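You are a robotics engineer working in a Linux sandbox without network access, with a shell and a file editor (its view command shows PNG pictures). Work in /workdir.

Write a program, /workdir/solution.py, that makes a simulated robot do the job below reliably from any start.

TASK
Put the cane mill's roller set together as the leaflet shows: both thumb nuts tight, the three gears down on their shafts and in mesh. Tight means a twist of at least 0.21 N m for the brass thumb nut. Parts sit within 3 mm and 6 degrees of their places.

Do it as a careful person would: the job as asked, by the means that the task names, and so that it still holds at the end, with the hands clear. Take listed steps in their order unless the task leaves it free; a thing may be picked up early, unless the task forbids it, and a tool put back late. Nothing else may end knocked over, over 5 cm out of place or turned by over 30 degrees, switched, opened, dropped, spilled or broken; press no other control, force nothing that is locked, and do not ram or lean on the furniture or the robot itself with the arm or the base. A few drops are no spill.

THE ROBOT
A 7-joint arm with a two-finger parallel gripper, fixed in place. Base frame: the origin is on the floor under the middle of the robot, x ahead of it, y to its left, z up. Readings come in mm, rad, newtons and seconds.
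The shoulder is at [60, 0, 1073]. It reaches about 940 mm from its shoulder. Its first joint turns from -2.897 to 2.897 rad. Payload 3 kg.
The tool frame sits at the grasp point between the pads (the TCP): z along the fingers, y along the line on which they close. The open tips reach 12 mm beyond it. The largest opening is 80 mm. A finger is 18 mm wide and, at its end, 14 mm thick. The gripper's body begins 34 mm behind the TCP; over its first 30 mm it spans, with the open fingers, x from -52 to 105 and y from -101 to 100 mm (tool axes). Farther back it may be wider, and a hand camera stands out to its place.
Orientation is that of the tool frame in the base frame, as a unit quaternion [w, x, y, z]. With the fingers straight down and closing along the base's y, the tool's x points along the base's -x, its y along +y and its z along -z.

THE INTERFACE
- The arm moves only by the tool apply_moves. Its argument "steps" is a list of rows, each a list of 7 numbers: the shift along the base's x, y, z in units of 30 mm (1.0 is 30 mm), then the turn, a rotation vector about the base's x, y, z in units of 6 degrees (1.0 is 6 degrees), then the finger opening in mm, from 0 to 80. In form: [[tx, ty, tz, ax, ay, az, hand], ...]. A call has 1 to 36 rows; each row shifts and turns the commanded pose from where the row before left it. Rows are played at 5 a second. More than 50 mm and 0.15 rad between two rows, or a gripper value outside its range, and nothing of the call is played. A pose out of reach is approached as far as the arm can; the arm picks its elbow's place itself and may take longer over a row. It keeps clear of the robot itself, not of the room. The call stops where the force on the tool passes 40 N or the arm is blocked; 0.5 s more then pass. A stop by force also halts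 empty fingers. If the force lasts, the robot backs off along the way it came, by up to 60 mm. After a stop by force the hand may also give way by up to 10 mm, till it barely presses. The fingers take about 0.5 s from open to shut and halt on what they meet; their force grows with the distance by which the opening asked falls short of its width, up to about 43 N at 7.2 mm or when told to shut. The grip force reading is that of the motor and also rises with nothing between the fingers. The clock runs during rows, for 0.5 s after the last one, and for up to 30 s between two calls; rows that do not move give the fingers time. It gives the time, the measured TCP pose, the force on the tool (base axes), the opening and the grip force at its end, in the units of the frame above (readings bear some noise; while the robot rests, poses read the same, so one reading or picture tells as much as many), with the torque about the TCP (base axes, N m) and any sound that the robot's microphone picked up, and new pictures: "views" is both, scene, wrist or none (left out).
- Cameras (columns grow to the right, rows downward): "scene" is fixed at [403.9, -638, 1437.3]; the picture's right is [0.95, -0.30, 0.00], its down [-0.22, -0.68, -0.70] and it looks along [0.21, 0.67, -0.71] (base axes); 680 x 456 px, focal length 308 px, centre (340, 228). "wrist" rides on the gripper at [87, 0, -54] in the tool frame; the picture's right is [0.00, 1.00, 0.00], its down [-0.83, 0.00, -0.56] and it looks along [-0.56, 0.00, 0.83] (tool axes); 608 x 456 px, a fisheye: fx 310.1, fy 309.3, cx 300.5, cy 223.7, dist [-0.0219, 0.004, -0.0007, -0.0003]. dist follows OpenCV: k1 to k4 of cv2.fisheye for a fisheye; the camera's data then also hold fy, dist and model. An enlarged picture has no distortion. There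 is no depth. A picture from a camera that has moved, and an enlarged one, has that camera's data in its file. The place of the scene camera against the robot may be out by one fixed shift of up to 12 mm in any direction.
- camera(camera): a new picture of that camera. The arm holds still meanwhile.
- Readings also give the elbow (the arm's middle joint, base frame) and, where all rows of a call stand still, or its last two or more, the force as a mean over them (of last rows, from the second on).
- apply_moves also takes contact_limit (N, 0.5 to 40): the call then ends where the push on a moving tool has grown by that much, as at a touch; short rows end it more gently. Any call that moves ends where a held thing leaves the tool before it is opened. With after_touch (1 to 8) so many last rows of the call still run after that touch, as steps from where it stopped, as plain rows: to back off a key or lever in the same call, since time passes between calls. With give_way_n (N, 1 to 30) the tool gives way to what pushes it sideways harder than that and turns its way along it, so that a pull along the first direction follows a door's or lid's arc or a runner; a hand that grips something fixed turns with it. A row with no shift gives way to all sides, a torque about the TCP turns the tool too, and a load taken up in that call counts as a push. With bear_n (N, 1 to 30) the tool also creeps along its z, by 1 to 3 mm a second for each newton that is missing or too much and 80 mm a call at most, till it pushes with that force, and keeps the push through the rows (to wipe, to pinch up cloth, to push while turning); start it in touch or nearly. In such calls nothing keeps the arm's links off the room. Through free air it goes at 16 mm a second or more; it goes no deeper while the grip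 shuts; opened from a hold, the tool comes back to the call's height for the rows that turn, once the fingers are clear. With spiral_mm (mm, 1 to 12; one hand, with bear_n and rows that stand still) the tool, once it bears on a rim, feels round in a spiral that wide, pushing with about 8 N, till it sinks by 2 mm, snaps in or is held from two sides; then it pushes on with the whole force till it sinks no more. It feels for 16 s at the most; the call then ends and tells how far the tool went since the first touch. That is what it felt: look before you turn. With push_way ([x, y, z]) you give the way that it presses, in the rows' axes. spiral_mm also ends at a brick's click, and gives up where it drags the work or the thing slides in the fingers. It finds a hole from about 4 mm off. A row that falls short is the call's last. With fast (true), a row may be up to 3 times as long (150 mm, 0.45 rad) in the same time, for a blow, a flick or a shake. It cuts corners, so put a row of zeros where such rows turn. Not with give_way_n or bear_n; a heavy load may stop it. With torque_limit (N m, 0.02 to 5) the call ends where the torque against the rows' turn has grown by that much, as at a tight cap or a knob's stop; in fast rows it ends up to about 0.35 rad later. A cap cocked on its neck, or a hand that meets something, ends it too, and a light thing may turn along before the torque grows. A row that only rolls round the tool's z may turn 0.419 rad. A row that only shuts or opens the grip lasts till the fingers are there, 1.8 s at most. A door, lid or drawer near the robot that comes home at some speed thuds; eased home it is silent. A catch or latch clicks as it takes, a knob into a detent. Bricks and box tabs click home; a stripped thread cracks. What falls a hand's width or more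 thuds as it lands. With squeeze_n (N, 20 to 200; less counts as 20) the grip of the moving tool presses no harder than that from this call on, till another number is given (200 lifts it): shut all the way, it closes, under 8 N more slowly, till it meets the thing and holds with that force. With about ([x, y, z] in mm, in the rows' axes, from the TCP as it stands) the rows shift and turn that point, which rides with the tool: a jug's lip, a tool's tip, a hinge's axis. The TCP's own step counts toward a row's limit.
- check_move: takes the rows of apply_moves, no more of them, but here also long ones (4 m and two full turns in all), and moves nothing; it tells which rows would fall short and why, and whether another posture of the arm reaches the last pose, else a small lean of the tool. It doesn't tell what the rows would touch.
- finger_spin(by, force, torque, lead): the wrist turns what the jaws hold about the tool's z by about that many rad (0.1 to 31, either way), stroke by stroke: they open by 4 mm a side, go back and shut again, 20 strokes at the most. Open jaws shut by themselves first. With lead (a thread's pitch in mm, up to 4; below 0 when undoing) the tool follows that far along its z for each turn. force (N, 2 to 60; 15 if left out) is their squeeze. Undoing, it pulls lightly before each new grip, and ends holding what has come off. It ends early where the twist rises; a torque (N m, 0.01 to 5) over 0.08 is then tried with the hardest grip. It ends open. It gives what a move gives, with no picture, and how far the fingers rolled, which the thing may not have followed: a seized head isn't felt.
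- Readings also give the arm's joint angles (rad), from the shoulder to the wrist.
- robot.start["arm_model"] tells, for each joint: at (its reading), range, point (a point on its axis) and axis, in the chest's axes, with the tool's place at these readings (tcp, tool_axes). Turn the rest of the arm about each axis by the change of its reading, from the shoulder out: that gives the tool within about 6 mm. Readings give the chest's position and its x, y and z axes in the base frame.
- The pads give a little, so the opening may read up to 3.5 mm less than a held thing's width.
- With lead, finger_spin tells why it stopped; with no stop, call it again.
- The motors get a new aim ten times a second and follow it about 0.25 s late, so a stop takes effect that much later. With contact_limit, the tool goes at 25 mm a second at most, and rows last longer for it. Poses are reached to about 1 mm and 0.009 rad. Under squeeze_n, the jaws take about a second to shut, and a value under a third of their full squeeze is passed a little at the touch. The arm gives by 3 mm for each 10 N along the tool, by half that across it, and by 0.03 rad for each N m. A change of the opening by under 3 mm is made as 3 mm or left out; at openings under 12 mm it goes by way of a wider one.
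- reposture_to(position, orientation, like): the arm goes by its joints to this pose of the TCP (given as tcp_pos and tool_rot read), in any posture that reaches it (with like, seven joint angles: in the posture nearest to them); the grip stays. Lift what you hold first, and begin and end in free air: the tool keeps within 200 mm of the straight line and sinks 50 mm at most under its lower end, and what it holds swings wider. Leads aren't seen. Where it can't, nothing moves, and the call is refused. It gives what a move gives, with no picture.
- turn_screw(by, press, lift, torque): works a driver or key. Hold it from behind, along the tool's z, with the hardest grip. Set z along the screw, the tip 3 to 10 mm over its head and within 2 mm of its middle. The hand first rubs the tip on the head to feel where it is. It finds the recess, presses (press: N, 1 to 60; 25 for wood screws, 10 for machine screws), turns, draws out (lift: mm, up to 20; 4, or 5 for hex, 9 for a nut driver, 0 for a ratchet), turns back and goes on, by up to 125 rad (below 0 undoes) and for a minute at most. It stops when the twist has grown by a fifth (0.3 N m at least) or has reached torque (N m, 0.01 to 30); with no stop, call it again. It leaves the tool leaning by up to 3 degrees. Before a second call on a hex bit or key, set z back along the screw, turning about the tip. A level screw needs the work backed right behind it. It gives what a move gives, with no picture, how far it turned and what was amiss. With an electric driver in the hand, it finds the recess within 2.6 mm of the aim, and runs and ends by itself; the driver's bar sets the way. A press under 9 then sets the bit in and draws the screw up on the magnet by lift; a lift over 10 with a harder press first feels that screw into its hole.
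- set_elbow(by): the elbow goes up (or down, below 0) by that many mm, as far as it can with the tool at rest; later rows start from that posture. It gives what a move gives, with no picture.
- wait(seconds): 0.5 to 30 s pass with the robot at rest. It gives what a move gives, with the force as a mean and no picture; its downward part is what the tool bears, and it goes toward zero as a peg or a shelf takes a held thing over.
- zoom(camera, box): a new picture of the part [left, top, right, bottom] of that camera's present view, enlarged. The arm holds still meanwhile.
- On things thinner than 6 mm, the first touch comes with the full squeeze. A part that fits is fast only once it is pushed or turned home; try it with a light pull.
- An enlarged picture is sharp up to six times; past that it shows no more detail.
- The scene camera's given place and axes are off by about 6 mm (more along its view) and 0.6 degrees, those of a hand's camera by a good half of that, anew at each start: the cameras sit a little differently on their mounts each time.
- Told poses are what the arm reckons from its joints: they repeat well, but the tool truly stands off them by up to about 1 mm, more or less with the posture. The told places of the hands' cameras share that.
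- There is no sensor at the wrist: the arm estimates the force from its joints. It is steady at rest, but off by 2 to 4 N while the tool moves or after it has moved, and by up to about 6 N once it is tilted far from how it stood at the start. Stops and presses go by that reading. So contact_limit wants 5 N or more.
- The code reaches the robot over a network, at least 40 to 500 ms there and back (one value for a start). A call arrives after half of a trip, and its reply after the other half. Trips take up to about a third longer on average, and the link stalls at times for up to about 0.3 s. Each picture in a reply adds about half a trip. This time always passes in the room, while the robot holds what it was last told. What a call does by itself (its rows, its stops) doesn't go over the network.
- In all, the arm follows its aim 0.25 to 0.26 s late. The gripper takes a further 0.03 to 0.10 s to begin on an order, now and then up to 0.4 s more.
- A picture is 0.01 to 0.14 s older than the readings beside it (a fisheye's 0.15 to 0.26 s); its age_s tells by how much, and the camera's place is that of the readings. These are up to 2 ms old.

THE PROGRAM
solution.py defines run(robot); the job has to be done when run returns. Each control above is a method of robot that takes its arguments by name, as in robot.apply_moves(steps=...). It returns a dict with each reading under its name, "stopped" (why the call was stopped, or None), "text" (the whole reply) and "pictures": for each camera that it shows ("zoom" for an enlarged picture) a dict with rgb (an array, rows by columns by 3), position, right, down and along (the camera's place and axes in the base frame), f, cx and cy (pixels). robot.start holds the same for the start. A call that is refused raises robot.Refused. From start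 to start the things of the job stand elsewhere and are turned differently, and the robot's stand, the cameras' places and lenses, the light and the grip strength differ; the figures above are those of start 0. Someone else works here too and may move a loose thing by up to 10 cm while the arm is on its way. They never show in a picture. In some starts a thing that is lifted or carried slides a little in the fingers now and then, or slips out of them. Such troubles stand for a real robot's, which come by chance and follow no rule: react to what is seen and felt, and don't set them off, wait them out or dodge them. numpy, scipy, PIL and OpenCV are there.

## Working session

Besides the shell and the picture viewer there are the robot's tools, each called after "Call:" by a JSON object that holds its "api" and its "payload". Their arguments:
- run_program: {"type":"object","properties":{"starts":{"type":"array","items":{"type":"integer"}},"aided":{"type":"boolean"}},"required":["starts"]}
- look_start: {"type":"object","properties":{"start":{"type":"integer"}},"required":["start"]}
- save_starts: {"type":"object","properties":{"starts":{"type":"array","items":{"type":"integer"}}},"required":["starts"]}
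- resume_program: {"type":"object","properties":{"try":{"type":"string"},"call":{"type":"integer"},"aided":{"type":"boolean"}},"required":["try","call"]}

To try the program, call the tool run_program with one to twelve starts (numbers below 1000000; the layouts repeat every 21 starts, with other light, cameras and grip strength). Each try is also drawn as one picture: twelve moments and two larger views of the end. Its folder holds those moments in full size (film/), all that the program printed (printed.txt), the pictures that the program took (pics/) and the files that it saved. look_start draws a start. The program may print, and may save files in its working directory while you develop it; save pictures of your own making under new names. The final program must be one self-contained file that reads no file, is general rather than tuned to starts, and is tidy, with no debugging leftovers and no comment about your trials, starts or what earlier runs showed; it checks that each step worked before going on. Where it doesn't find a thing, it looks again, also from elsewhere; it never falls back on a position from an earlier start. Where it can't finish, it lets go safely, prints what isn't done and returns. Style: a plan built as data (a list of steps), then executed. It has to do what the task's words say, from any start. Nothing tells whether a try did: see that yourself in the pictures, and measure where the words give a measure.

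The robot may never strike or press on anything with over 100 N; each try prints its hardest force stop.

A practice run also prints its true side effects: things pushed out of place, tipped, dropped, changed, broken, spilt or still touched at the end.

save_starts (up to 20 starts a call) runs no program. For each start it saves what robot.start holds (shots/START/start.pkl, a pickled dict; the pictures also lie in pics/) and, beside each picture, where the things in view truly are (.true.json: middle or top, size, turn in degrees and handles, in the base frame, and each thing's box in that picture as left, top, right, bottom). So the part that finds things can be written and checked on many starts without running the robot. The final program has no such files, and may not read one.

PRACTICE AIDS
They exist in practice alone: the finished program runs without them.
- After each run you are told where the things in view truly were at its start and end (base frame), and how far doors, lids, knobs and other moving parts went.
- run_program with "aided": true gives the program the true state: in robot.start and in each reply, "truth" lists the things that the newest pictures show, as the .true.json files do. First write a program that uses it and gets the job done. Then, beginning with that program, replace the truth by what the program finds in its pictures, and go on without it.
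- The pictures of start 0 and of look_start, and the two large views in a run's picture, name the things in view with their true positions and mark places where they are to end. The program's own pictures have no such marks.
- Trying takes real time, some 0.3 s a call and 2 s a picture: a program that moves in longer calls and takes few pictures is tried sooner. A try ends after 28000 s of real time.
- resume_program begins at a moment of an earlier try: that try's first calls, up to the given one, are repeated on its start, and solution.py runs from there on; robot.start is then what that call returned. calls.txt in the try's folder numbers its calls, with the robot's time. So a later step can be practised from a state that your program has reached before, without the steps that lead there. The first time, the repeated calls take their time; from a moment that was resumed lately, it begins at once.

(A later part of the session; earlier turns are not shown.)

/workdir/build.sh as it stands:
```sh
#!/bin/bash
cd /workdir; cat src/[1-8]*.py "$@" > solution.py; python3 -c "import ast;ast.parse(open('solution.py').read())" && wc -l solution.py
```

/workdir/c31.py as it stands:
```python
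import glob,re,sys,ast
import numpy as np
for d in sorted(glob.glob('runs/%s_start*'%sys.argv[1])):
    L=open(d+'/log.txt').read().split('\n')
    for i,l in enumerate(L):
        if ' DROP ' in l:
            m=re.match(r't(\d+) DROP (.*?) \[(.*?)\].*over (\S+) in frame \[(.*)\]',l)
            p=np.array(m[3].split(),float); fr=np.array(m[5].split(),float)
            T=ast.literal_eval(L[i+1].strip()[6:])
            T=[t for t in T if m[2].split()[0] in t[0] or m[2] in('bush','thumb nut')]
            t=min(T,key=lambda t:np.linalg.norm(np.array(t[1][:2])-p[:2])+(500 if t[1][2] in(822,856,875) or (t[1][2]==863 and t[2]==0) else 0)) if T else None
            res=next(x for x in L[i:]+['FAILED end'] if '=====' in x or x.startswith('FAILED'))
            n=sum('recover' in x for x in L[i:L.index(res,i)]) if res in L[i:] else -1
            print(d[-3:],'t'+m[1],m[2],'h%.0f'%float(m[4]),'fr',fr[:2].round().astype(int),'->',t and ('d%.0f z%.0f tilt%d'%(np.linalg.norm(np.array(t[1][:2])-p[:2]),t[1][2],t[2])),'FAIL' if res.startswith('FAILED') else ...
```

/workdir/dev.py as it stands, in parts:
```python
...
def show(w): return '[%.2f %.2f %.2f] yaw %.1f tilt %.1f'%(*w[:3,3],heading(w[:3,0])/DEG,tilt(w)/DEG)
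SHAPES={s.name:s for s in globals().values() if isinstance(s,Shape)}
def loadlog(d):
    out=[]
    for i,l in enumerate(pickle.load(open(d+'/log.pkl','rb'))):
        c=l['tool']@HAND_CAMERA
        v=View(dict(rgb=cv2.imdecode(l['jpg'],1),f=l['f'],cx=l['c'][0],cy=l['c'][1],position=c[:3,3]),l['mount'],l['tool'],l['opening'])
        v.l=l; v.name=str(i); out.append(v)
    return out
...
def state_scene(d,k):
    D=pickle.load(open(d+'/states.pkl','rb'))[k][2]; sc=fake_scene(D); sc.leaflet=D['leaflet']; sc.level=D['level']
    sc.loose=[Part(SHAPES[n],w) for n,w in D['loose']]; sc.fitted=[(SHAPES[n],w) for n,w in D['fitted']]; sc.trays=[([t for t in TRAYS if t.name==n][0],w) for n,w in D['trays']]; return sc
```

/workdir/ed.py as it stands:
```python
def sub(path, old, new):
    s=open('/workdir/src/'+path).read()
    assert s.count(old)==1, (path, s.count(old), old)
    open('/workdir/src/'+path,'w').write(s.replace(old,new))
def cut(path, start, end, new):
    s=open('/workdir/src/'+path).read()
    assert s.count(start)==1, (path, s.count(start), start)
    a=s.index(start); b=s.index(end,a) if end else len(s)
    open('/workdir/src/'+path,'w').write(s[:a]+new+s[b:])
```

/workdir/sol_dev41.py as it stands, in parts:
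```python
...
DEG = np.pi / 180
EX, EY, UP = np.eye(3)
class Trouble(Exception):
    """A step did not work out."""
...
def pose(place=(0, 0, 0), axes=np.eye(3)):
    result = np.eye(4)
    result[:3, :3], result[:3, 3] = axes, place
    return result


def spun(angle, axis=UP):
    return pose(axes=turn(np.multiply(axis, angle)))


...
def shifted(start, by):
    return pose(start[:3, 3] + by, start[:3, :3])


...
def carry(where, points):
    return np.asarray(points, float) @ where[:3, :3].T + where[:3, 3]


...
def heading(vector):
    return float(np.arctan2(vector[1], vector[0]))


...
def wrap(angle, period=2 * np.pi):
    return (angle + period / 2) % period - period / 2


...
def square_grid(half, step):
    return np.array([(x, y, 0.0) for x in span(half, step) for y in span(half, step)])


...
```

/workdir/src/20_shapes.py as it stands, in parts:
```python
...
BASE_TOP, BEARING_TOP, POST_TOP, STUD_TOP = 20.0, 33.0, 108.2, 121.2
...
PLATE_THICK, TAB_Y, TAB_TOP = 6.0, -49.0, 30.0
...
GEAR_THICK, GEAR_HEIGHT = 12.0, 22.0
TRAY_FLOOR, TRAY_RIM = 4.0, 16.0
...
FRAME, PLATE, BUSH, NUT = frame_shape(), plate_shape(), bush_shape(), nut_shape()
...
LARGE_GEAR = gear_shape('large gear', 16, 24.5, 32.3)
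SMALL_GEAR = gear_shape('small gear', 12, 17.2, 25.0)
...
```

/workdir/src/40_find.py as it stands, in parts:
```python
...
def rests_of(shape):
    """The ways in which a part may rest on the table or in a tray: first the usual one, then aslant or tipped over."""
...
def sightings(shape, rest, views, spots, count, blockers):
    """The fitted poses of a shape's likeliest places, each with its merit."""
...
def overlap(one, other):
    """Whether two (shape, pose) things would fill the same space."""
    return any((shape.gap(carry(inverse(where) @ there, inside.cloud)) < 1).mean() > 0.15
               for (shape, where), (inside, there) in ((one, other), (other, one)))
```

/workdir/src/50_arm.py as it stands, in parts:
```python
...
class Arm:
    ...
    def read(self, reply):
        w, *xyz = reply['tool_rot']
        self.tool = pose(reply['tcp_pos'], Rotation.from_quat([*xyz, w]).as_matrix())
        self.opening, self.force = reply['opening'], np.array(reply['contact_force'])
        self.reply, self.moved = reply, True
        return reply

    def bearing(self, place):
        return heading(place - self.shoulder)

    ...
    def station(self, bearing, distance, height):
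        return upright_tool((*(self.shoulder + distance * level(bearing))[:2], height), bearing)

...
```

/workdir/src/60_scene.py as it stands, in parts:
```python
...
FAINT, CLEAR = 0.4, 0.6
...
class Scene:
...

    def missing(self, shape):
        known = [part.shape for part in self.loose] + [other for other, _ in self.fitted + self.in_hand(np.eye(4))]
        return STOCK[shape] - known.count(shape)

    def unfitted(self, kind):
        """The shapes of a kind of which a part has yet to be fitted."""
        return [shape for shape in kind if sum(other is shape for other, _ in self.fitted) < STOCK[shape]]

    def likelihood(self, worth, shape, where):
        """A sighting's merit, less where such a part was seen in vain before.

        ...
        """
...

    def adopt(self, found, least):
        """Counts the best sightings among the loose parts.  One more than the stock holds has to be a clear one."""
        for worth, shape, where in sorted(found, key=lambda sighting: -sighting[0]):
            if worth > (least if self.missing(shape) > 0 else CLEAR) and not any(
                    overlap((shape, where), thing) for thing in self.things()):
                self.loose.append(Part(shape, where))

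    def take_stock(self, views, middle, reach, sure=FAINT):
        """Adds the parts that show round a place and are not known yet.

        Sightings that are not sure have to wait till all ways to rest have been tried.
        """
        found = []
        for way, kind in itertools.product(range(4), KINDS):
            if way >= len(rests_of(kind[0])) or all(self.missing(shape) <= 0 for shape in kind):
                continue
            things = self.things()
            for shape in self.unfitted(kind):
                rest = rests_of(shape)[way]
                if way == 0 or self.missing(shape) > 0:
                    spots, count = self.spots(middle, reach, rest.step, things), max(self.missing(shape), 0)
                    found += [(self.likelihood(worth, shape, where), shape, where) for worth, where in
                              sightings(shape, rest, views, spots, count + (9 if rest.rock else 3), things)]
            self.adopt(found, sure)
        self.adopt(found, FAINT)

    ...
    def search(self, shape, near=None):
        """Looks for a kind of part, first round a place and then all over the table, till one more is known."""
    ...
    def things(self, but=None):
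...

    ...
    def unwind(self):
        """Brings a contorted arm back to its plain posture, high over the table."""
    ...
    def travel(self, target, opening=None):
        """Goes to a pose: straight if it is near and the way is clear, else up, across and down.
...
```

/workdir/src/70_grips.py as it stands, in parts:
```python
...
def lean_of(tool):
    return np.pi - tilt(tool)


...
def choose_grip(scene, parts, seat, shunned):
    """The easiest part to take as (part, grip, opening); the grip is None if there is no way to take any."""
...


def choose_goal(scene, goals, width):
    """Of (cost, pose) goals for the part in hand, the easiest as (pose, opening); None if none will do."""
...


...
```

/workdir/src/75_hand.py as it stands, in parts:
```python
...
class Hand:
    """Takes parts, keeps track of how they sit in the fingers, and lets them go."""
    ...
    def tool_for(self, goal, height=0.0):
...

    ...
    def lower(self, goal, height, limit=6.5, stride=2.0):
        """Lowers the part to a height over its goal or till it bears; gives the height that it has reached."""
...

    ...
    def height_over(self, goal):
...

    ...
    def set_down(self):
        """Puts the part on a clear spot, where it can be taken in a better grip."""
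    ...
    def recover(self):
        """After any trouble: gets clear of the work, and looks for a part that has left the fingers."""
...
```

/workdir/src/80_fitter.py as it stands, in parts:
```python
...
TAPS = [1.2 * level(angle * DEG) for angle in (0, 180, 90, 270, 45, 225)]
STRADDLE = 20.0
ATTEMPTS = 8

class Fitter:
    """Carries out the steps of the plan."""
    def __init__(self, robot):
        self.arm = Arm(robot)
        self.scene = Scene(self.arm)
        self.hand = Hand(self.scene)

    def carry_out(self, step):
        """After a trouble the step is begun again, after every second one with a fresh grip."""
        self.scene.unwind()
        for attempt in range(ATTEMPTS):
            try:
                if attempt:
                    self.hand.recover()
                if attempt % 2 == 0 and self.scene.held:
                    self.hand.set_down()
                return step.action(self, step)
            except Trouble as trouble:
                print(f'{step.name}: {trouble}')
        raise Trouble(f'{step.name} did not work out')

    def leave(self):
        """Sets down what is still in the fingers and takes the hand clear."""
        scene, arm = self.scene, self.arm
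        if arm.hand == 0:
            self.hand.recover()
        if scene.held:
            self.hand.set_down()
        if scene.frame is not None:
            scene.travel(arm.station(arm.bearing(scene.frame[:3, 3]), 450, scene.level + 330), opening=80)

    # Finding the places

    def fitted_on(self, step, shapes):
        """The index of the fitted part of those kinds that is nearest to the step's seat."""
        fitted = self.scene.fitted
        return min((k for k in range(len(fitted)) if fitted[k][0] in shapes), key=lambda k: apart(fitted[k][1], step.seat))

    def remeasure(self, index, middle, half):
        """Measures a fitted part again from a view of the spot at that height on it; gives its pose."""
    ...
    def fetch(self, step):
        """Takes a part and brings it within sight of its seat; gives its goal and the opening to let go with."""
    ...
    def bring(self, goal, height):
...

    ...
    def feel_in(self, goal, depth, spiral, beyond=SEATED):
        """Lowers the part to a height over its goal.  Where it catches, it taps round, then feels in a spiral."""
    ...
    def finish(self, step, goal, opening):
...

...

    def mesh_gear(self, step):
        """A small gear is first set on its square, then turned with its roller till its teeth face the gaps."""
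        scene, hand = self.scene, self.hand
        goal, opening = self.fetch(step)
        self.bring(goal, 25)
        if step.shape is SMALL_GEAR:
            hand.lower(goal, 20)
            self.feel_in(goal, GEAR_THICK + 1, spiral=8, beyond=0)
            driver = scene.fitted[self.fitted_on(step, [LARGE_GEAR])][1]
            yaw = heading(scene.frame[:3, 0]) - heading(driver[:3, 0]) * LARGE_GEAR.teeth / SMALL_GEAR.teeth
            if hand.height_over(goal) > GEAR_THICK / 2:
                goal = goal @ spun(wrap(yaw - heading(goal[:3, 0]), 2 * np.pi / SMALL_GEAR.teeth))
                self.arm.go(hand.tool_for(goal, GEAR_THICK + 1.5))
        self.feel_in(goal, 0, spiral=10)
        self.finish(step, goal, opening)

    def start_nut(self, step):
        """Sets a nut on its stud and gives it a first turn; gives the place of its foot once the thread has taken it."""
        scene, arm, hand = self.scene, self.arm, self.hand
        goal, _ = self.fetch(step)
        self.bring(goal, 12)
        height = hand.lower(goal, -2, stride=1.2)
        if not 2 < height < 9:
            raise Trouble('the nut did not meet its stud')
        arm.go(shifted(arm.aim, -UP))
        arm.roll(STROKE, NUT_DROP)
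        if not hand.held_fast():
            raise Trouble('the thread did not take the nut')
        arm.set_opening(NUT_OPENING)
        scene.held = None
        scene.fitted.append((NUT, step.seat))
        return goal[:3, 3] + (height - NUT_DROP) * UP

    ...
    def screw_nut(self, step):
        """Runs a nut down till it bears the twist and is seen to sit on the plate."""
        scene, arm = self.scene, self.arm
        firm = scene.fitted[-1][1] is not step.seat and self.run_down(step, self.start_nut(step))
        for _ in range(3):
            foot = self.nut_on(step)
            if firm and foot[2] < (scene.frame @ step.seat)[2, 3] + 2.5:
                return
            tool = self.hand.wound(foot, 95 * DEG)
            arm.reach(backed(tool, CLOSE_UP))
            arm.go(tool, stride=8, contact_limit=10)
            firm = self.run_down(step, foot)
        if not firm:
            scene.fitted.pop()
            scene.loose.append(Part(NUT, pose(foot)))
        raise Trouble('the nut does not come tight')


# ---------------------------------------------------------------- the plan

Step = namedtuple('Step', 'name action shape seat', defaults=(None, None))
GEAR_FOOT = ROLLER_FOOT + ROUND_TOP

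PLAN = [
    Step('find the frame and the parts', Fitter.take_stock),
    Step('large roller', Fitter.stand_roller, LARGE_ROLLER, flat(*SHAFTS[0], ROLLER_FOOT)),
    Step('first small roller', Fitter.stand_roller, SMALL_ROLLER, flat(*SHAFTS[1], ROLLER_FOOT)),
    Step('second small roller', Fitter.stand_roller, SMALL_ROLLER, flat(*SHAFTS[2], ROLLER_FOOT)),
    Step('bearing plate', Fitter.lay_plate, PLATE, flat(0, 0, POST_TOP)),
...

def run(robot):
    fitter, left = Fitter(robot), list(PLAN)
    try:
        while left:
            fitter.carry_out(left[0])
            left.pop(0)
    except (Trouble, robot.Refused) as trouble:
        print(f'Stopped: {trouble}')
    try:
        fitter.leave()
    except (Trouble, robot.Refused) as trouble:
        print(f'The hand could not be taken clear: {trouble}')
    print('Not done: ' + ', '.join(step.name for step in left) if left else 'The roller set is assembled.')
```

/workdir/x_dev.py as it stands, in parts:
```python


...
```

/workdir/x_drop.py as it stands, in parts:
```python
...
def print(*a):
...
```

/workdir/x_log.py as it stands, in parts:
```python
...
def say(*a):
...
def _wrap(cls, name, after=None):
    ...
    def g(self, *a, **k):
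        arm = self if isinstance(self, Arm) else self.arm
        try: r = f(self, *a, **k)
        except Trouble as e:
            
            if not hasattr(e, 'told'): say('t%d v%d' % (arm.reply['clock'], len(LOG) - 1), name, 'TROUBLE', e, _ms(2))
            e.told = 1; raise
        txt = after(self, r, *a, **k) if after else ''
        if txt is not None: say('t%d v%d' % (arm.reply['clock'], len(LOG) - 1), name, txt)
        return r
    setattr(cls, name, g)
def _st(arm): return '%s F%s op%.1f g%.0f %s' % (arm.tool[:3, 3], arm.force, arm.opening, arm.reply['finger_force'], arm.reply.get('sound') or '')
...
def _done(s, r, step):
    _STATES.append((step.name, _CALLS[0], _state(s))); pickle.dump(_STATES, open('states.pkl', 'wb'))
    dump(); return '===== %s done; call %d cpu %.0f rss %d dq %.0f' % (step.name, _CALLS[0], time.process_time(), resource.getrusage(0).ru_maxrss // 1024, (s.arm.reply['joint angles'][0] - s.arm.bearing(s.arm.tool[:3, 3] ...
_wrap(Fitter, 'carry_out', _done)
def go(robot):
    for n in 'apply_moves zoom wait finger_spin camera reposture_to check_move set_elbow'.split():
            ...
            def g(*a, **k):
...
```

```bash
cd /workdir && export OMP_NUM_THREADS=1 OPENBLAS_NUM_THREADS=1 && python3 c31.py 045 | grep "z8[3-9]\|FAIL"; cat x_drop.py | head -50; grep -h "left the tool\|left the fingers\|nearly slid" runs/04[137]_start*/printed.txt runs/03[4579]_start*/printed.txt | cut -d: -f1 | sort | uniq -c
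```

```text
523 t1779 small gear h165 fr [81 32] -> d18 z865 tilt0 FAIL
524 t677 thumb nut h139 fr [-195   28] -> d267 z759 tilt90 FAIL
526 t571 thumb nut h165 fr [ 60 -13] -> d3 z863 tilt0 FAIL
527 t462 thumb nut h154 fr [ -25 -105] -> None FAIL

# ---- dev: practice of the recovery from drops
import random
_D = dict(left=None, scene=None, done=set(), step=None)
_play1 = Arm.play
def _dropping(self, poses, **k):
    sc = _D['scene']
    if sc and sc.held and self.hand == 0 and _D['left'] is not None and not k:
        prev = self.aim
        for i, p in enumerate(poses[:33]):
            _D['left'] -= np.linalg.norm((p - prev)[:3, 3]); prev = p
            if _D['left'] <= 0:
                _D['left'] = None; _D['done'].add(_D['step'])
                batch = (poses + [poses[-1]] * 2)[:i + 3]
                rows = self.rows(batch)
                for r in rows[i:]: r[6] = float(self.opening + 10)
                self.read(self.robot.apply_moves(steps=rows)); self.aim = self.tool
                w = p @ sc.held.pose
                say('t%d' % self.reply['clock'], 'DROP', sc.held.shape.name, show(w), 'over', carry(w, sc.held.shape.cloud)[:, 2].min() - sc.level, 'in frame', carry(inverse(sc.frame), w[:3, 3]))
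                self.set_opening(0); self.wait(2.0)
                r = self.robot.camera(camera='scene')
                say('   truth', [(t.get('name'), t.get('centre'), t.get('tilt')) for t in _things(r) if sc.held.shape.name.split()[-1] in str(t.get('name'))])
                return 'the held thing left the tool (test)'
    return _play1(self, poses, **k)
Arm.play = _dropping
_take = Hand.take
def _armed_take(self, shape, seat):
    _D['left'] = None; r = _take(self, shape, seat); _D['scene'] = self.scene
    if _D['step'] not in _D['done'] and _D['on']: _D['left'] = random.uniform(5, 330)
    return r
Hand.take = _armed_take
ATTEMPTS = 5
def _run(robot):
    random.seed(int(robot.start['tcp_pos'][0] * 10))
    f = Fitter(robot); fails = 0
    for step in PLAN:
        _D['step'] = step.name; _D['on'] = random.random() < (0.1 if step.shape in (*ROLLERS, PLATE) else 0.75)
        try: f.carry_out(step)
        except Trouble as e:
            say('FAILED', step.name); print('FAILED', step.name); fails += 1; dump()
            if f.scene.held: f.hand.set_down()
            if step.shape in (*ROLLERS, PLATE) or fails == 3: break
    f.leave()
_print = print
def print(*a):
    if 'FAILED' in a[0]: _print(*a)
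def _things(r):
    t = r.get('truth') or []
    if isinstance(t, dict): t = t.get('things') or [x for v in t.values() for x in (v.get('things', []) if isinstance(v, dict) else v if isinstance(v, list) else [])]
    return [x for x in t if isinstance(x, dict)]
      1 bearing plate
      1 bush of the first small roller
      1 bush of the large roller
      1 bush of the second small roller
      2 first small gear
      4 first small roller
      1 first thumb nut
      3 large gear
      3 large roller
      2 second small gear
      2 second small roller
      1 second thumb nut
```

```bash
cd /workdir && export OMP_NUM_THREADS=1 OPENBLAS_NUM_THREADS=1 && python3 - <<'E'
from ed import *
sub('60_scene.py',"""    def missing(self, shape):
""","""    def spots_on_plate(self, step):
        \"\"\"Like `spots`, for the top of the fitted plate, which stands in for a tray's floor.\"\"\"
        grid = square_grid(105, step)
        return carry(self.frame, grid[np.abs(grid[:, 1]) < 50] + (POST_TOP + PLATE_THICK - TRAY_FLOOR) * UP)

    def missing(self, shape):
""")
sub('60_scene.py',"""                    overlap((shape, where), thing) for thing in self.things()):
""","""                    overlap((shape, shifted(where, 2 * UP)), thing) for thing in self.things()):
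""")
cut('60_scene.py',"""                rest = rests_of(shape)[way]
""","""            self.adopt(found, sure)""","""                rest, count = rests_of(shape)[way], max(self.missing(shape), 0)
                seen = []
                if way == 0 or count:
                    spots = self.spots(middle, reach, rest.step, things)
                    seen += sightings(shape, rest, views, spots, count + (9 if rest.rock else 3), things)
                if way == 0 and count and not self.unfitted([PLATE]):
                    fallen = sightings(shape, rest, views, self.spots_on_plate(rest.step), 6, things)
                    seen += [(worth, where) for worth, where in fallen if worth > CLEAR]
                found += [(self.likelihood(worth, shape, where), shape, where) for worth, where in seen]
""")
E
cat > c55.py <<'E'
from dev import *
import re,time
for d,tt,name in (('runs/045_start523',1779,'small gear'),('runs/045_start526',571,'thumb nut'),('runs/045_start524',677,'thumb nut')):
    L=open(d+'/log.txt').read().split('\n'); i=[k for k,l in enumerate(L) if l.startswith('t%d DROP'%tt)][0]
    k=sum('=====' in l for l in L[:i])-1; sc=state_scene(d,k); sh=SHAPES[name]
    print(L[i][:100]); print(L[i+1][:200])
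    near=np.array(re.search(r'\[(.*?)\]',L[i])[1].split(),float)
    V=[v for v in loadlog(d) if v.l['clock']>tt+1][:3]
    took=[l for l in L[:i] if 'sight '+name in l][-1]; p=np.array(re.search(r'\[(.*?)\]',took)[1].split(),float)
    sc.loose.remove(min([q for q in sc.loose if q.shape is sh],key=lambda q:np.linalg.norm(q.pose[:3,3]-p))); n=len(sc.loose); t0=time.time()
    print([('%.2f'%w,show(x)) for w,x in sightings(sh,rests_of(sh)[0],V,sc.spots_on_plate(2),6,sc.things())])
    sc.take_stock(V,near,200,CLEAR); print('->',[(q.shape.name,show(q.pose)) for q in sc.loose[n:]],'%.0fs'%(time.time()-t0))
    for q in sc.loose[n:]:
        sc.arm.tool=V[-1].tool; _,g,op=choose_grip(sc,[q],sc.frame,[]); print('  grip',g and (round(lean_of(q.pose@g.tool)/DEG),op,g.lasting))
E
python3 c55.py
```

```text
t1779 DROP small gear [737.17 10.32 905.02] yaw -14.6 tilt 0.0 over 165.00070745906942 in frame [ 80
   truth [('large gear', [743.0, 92.0, 875.0], 0), ('small gear', [742.0, -7.0, 865.0], 0), ('small gear', [700.0, 65.0, 875.0], 0), ('gear tray', [673.0, -223.0, 748.0], 0)]
[('0.72', '[741.99 -6.41 854.14] yaw 0.8 tilt 0.0'), ('0.12', '[710.82 55.35 853.57] yaw 4.8 tilt 0.0'), ('0.13', '[716.15 194.64 853.17] yaw -19.2 tilt 0.0'), ('0.12', '[739.86 174.75 852.53] yaw 10.0 tilt 0.0'), ('0.13', '[686.09 39.00 852.99] yaw -3.0 tilt 0.0'), ('0.18', '[694.62 79.88 853.42] yaw 41.6 tilt 0.0')]
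-> [('bush', '[703.36 -39.22 740.65] yaw 0.0 tilt 0.0'), ('small gear', '[741.98 -6.42 854.15] yaw 0.8 tilt 0.0')] 4s
  grip None
  grip (0, 38, True)
t571 DROP thumb nut [713.09 -97.17 905.25] yaw -177.4 tilt 0.2 over 165.00000441740906 in frame [ 60
   truth [('brass thumb nut', [744.0, -99.0, 863.0], 0), ('brass thumb nut', [711.0, -99.0, 863.0], 0)]
[('0.69', '[711.79 -98.50 853.68] yaw -0.0 tilt 0.0'), ('0.12', '[741.96 -103.77 853.76] yaw 0.0 tilt 0.0'), ('0.11', '[723.13 -77.44 853.50] yaw -0.0 tilt 0.0'), ('0.10', '[724.36 -117.64 853.15] yaw -0.0 tilt 0.0'), ('0.07', '[769.39 -88.44 852.28] yaw 0.0 tilt 0.0'), ('0.09', '[696.63 -82.62 852.94] yaw 0.0 tilt 0.0')]
-> [('thumb nut', '[711.79 -98.50 853.68] yaw -0.0 tilt 0.0')] 1s
  grip (0, 44, True)
t677 DROP thumb nut [398.02 651.00 878.52] yaw 64.6 tilt 0.1 over 138.68303226496448 in frame [-195.
   truth [('brass thumb nut', [143.0, 729.0, 759.0], 90)]
[('0.15', '[534.88 519.12 853.14] yaw 0.1 tilt 0.0')]
-> [] 1s
```

```bash
cd /workdir && export OMP_NUM_THREADS=1 OPENBLAS_NUM_THREADS=1 && python3 - <<'E'
from ed import *
cut('80_fitter.py',"    def mesh_gear(self, step):","    def start_nut",'''    def turn_gear(self, step, goal):
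        """Turns a gear with its roller till its teeth face the gaps of the large one; gives its new goal.

        If the hand has room for that, the square ends in line with the frame.
        """
        scene, hand = self.scene, self.hand
        yaw = heading(scene.frame[:3, 0])
        if step.shape is SMALL_GEAR:
            driver = scene.fitted[self.fitted_on(step, [LARGE_GEAR])][1]
            yaw -= wrap(heading(driver[:3, 0]), np.pi / 2) * LARGE_GEAR.teeth / SMALL_GEAR.teeth
        angle = wrap(yaw - heading(goal[:3, 0]), np.pi / 2)
        if not choose_goal(scene, [(0, goal @ spun(angle))], hand.grip.width):
            angle = wrap(angle, 2 * np.pi / step.shape.teeth)
        for beyond in (np.sign(angle) * SQUARE_PLAY, 0):
            self.arm.go(hand.tool_for(goal @ spun(angle + beyond), GEAR_THICK + 1.5))
        return goal @ spun(angle)

    def mesh_gear(self, step):
        """Sets a gear on its square, turns it while it is still above the other gears, and lowers it."""
        hand = self.hand
        goal, opening = self.fetch(step)
        self.bring(goal, 25)
        hand.lower(goal, 20)
        self.feel_in(goal, GEAR_THICK + 1, spiral=8, beyond=0)
        if step.shape is LARGE_GEAR or hand.height_over(goal) > GEAR_THICK / 2:
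            goal = self.turn_gear(step, goal)
        self.feel_in(goal, 0, spiral=10)
        self.finish(step, goal, opening)

''')
sub('80_fitter.py',"STRADDLE = 20.0\n","STRADDLE, SQUARE_PLAY = 20.0, 6 * DEG\n")
cut('80_fitter.py',"""        self.hand = Hand(self.scene)
""","    # Finding the places",'''        self.hand = Hand(self.scene)
        self.troubled = False

    def carry_out(self, step):
        """Tells whether a step has worked.  After a trouble it is begun again, after every second one with a fresh grip."""
        for attempt in range(ATTEMPTS):
            try:
                if self.troubled:
                    self.hand.recover()
                else:
                    self.scene.unwind()
                if attempt % 2 == 0 and self.scene.held:
                    self.hand.set_down()
                step.action(self, step)
                self.troubled = False
                return True
            except Exception as trouble:
                print(f'{step.name}: {trouble}')
                self.troubled = True
        return False

''')
sub('80_fitter.py',"""        raise Trouble('the nut does not come tight')
""",'''        raise Trouble('the nut does not come tight')

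    def withdraw(self, step):
        """Sets down what is still in the fingers and takes the hand clear."""
        scene, arm = self.scene, self.arm
        if scene.held:
            self.hand.set_down()
        if scene.frame is not None:
            scene.travel(arm.station(arm.bearing(scene.frame[:3, 3]), 450, scene.level + 330), opening=80)
''')
cut('80_fitter.py',"""]


def run(robot):""",None,''']
WITHDRAWAL = Step('take the hand clear', Fitter.withdraw)


def run(robot):
    fitter, left = Fitter(robot), list(PLAN)
    while left and fitter.carry_out(left[0]):
        left.pop(0)
    if not fitter.carry_out(WITHDRAWAL):
        left.append(WITHDRAWAL)
    print('Not done: ' + ', '.join(step.name for step in left) if left else 'The roller set is assembled.')
''')
s=open('x_log.py').read()
s=s.replace("return '===== %s done; call","return ('' if r else 'FAILED ') + '===== %s done; call")
s=s.replace("            e.told = 1; raise\n","            e.told = 1; raise\n        except Exception:\n            say(traceback.format_exc()); print('UNEXPECTED'); raise\n")
s=s.replace("_wrap(Fitter, 'carry_out', _done)","_wrap(Fitter, 'carry_out', _done)\n_wrap(Fitter, 'turn_gear', lambda s, r, st, g: 'by %.1f %s' % (wrap(heading(r[:3, 0]) - heading(g[:3, 0])) / DEG, _st(s.arm)))")
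open('x_log.py','w').write(s)
E
./build.sh x_dev.py x_log.py; ls v | head -60; ls runs | head -8
```

```text
2249 solution.py
a.png
b.png
leaf.png
m.png
m1.png
m2.png
parts.png
sc0.png
sc12.png
sc18.png
sc6.png
002_start1
003_start12
004_start12
005_start12
006_start12
007_start12
008_start0
008_start1
```

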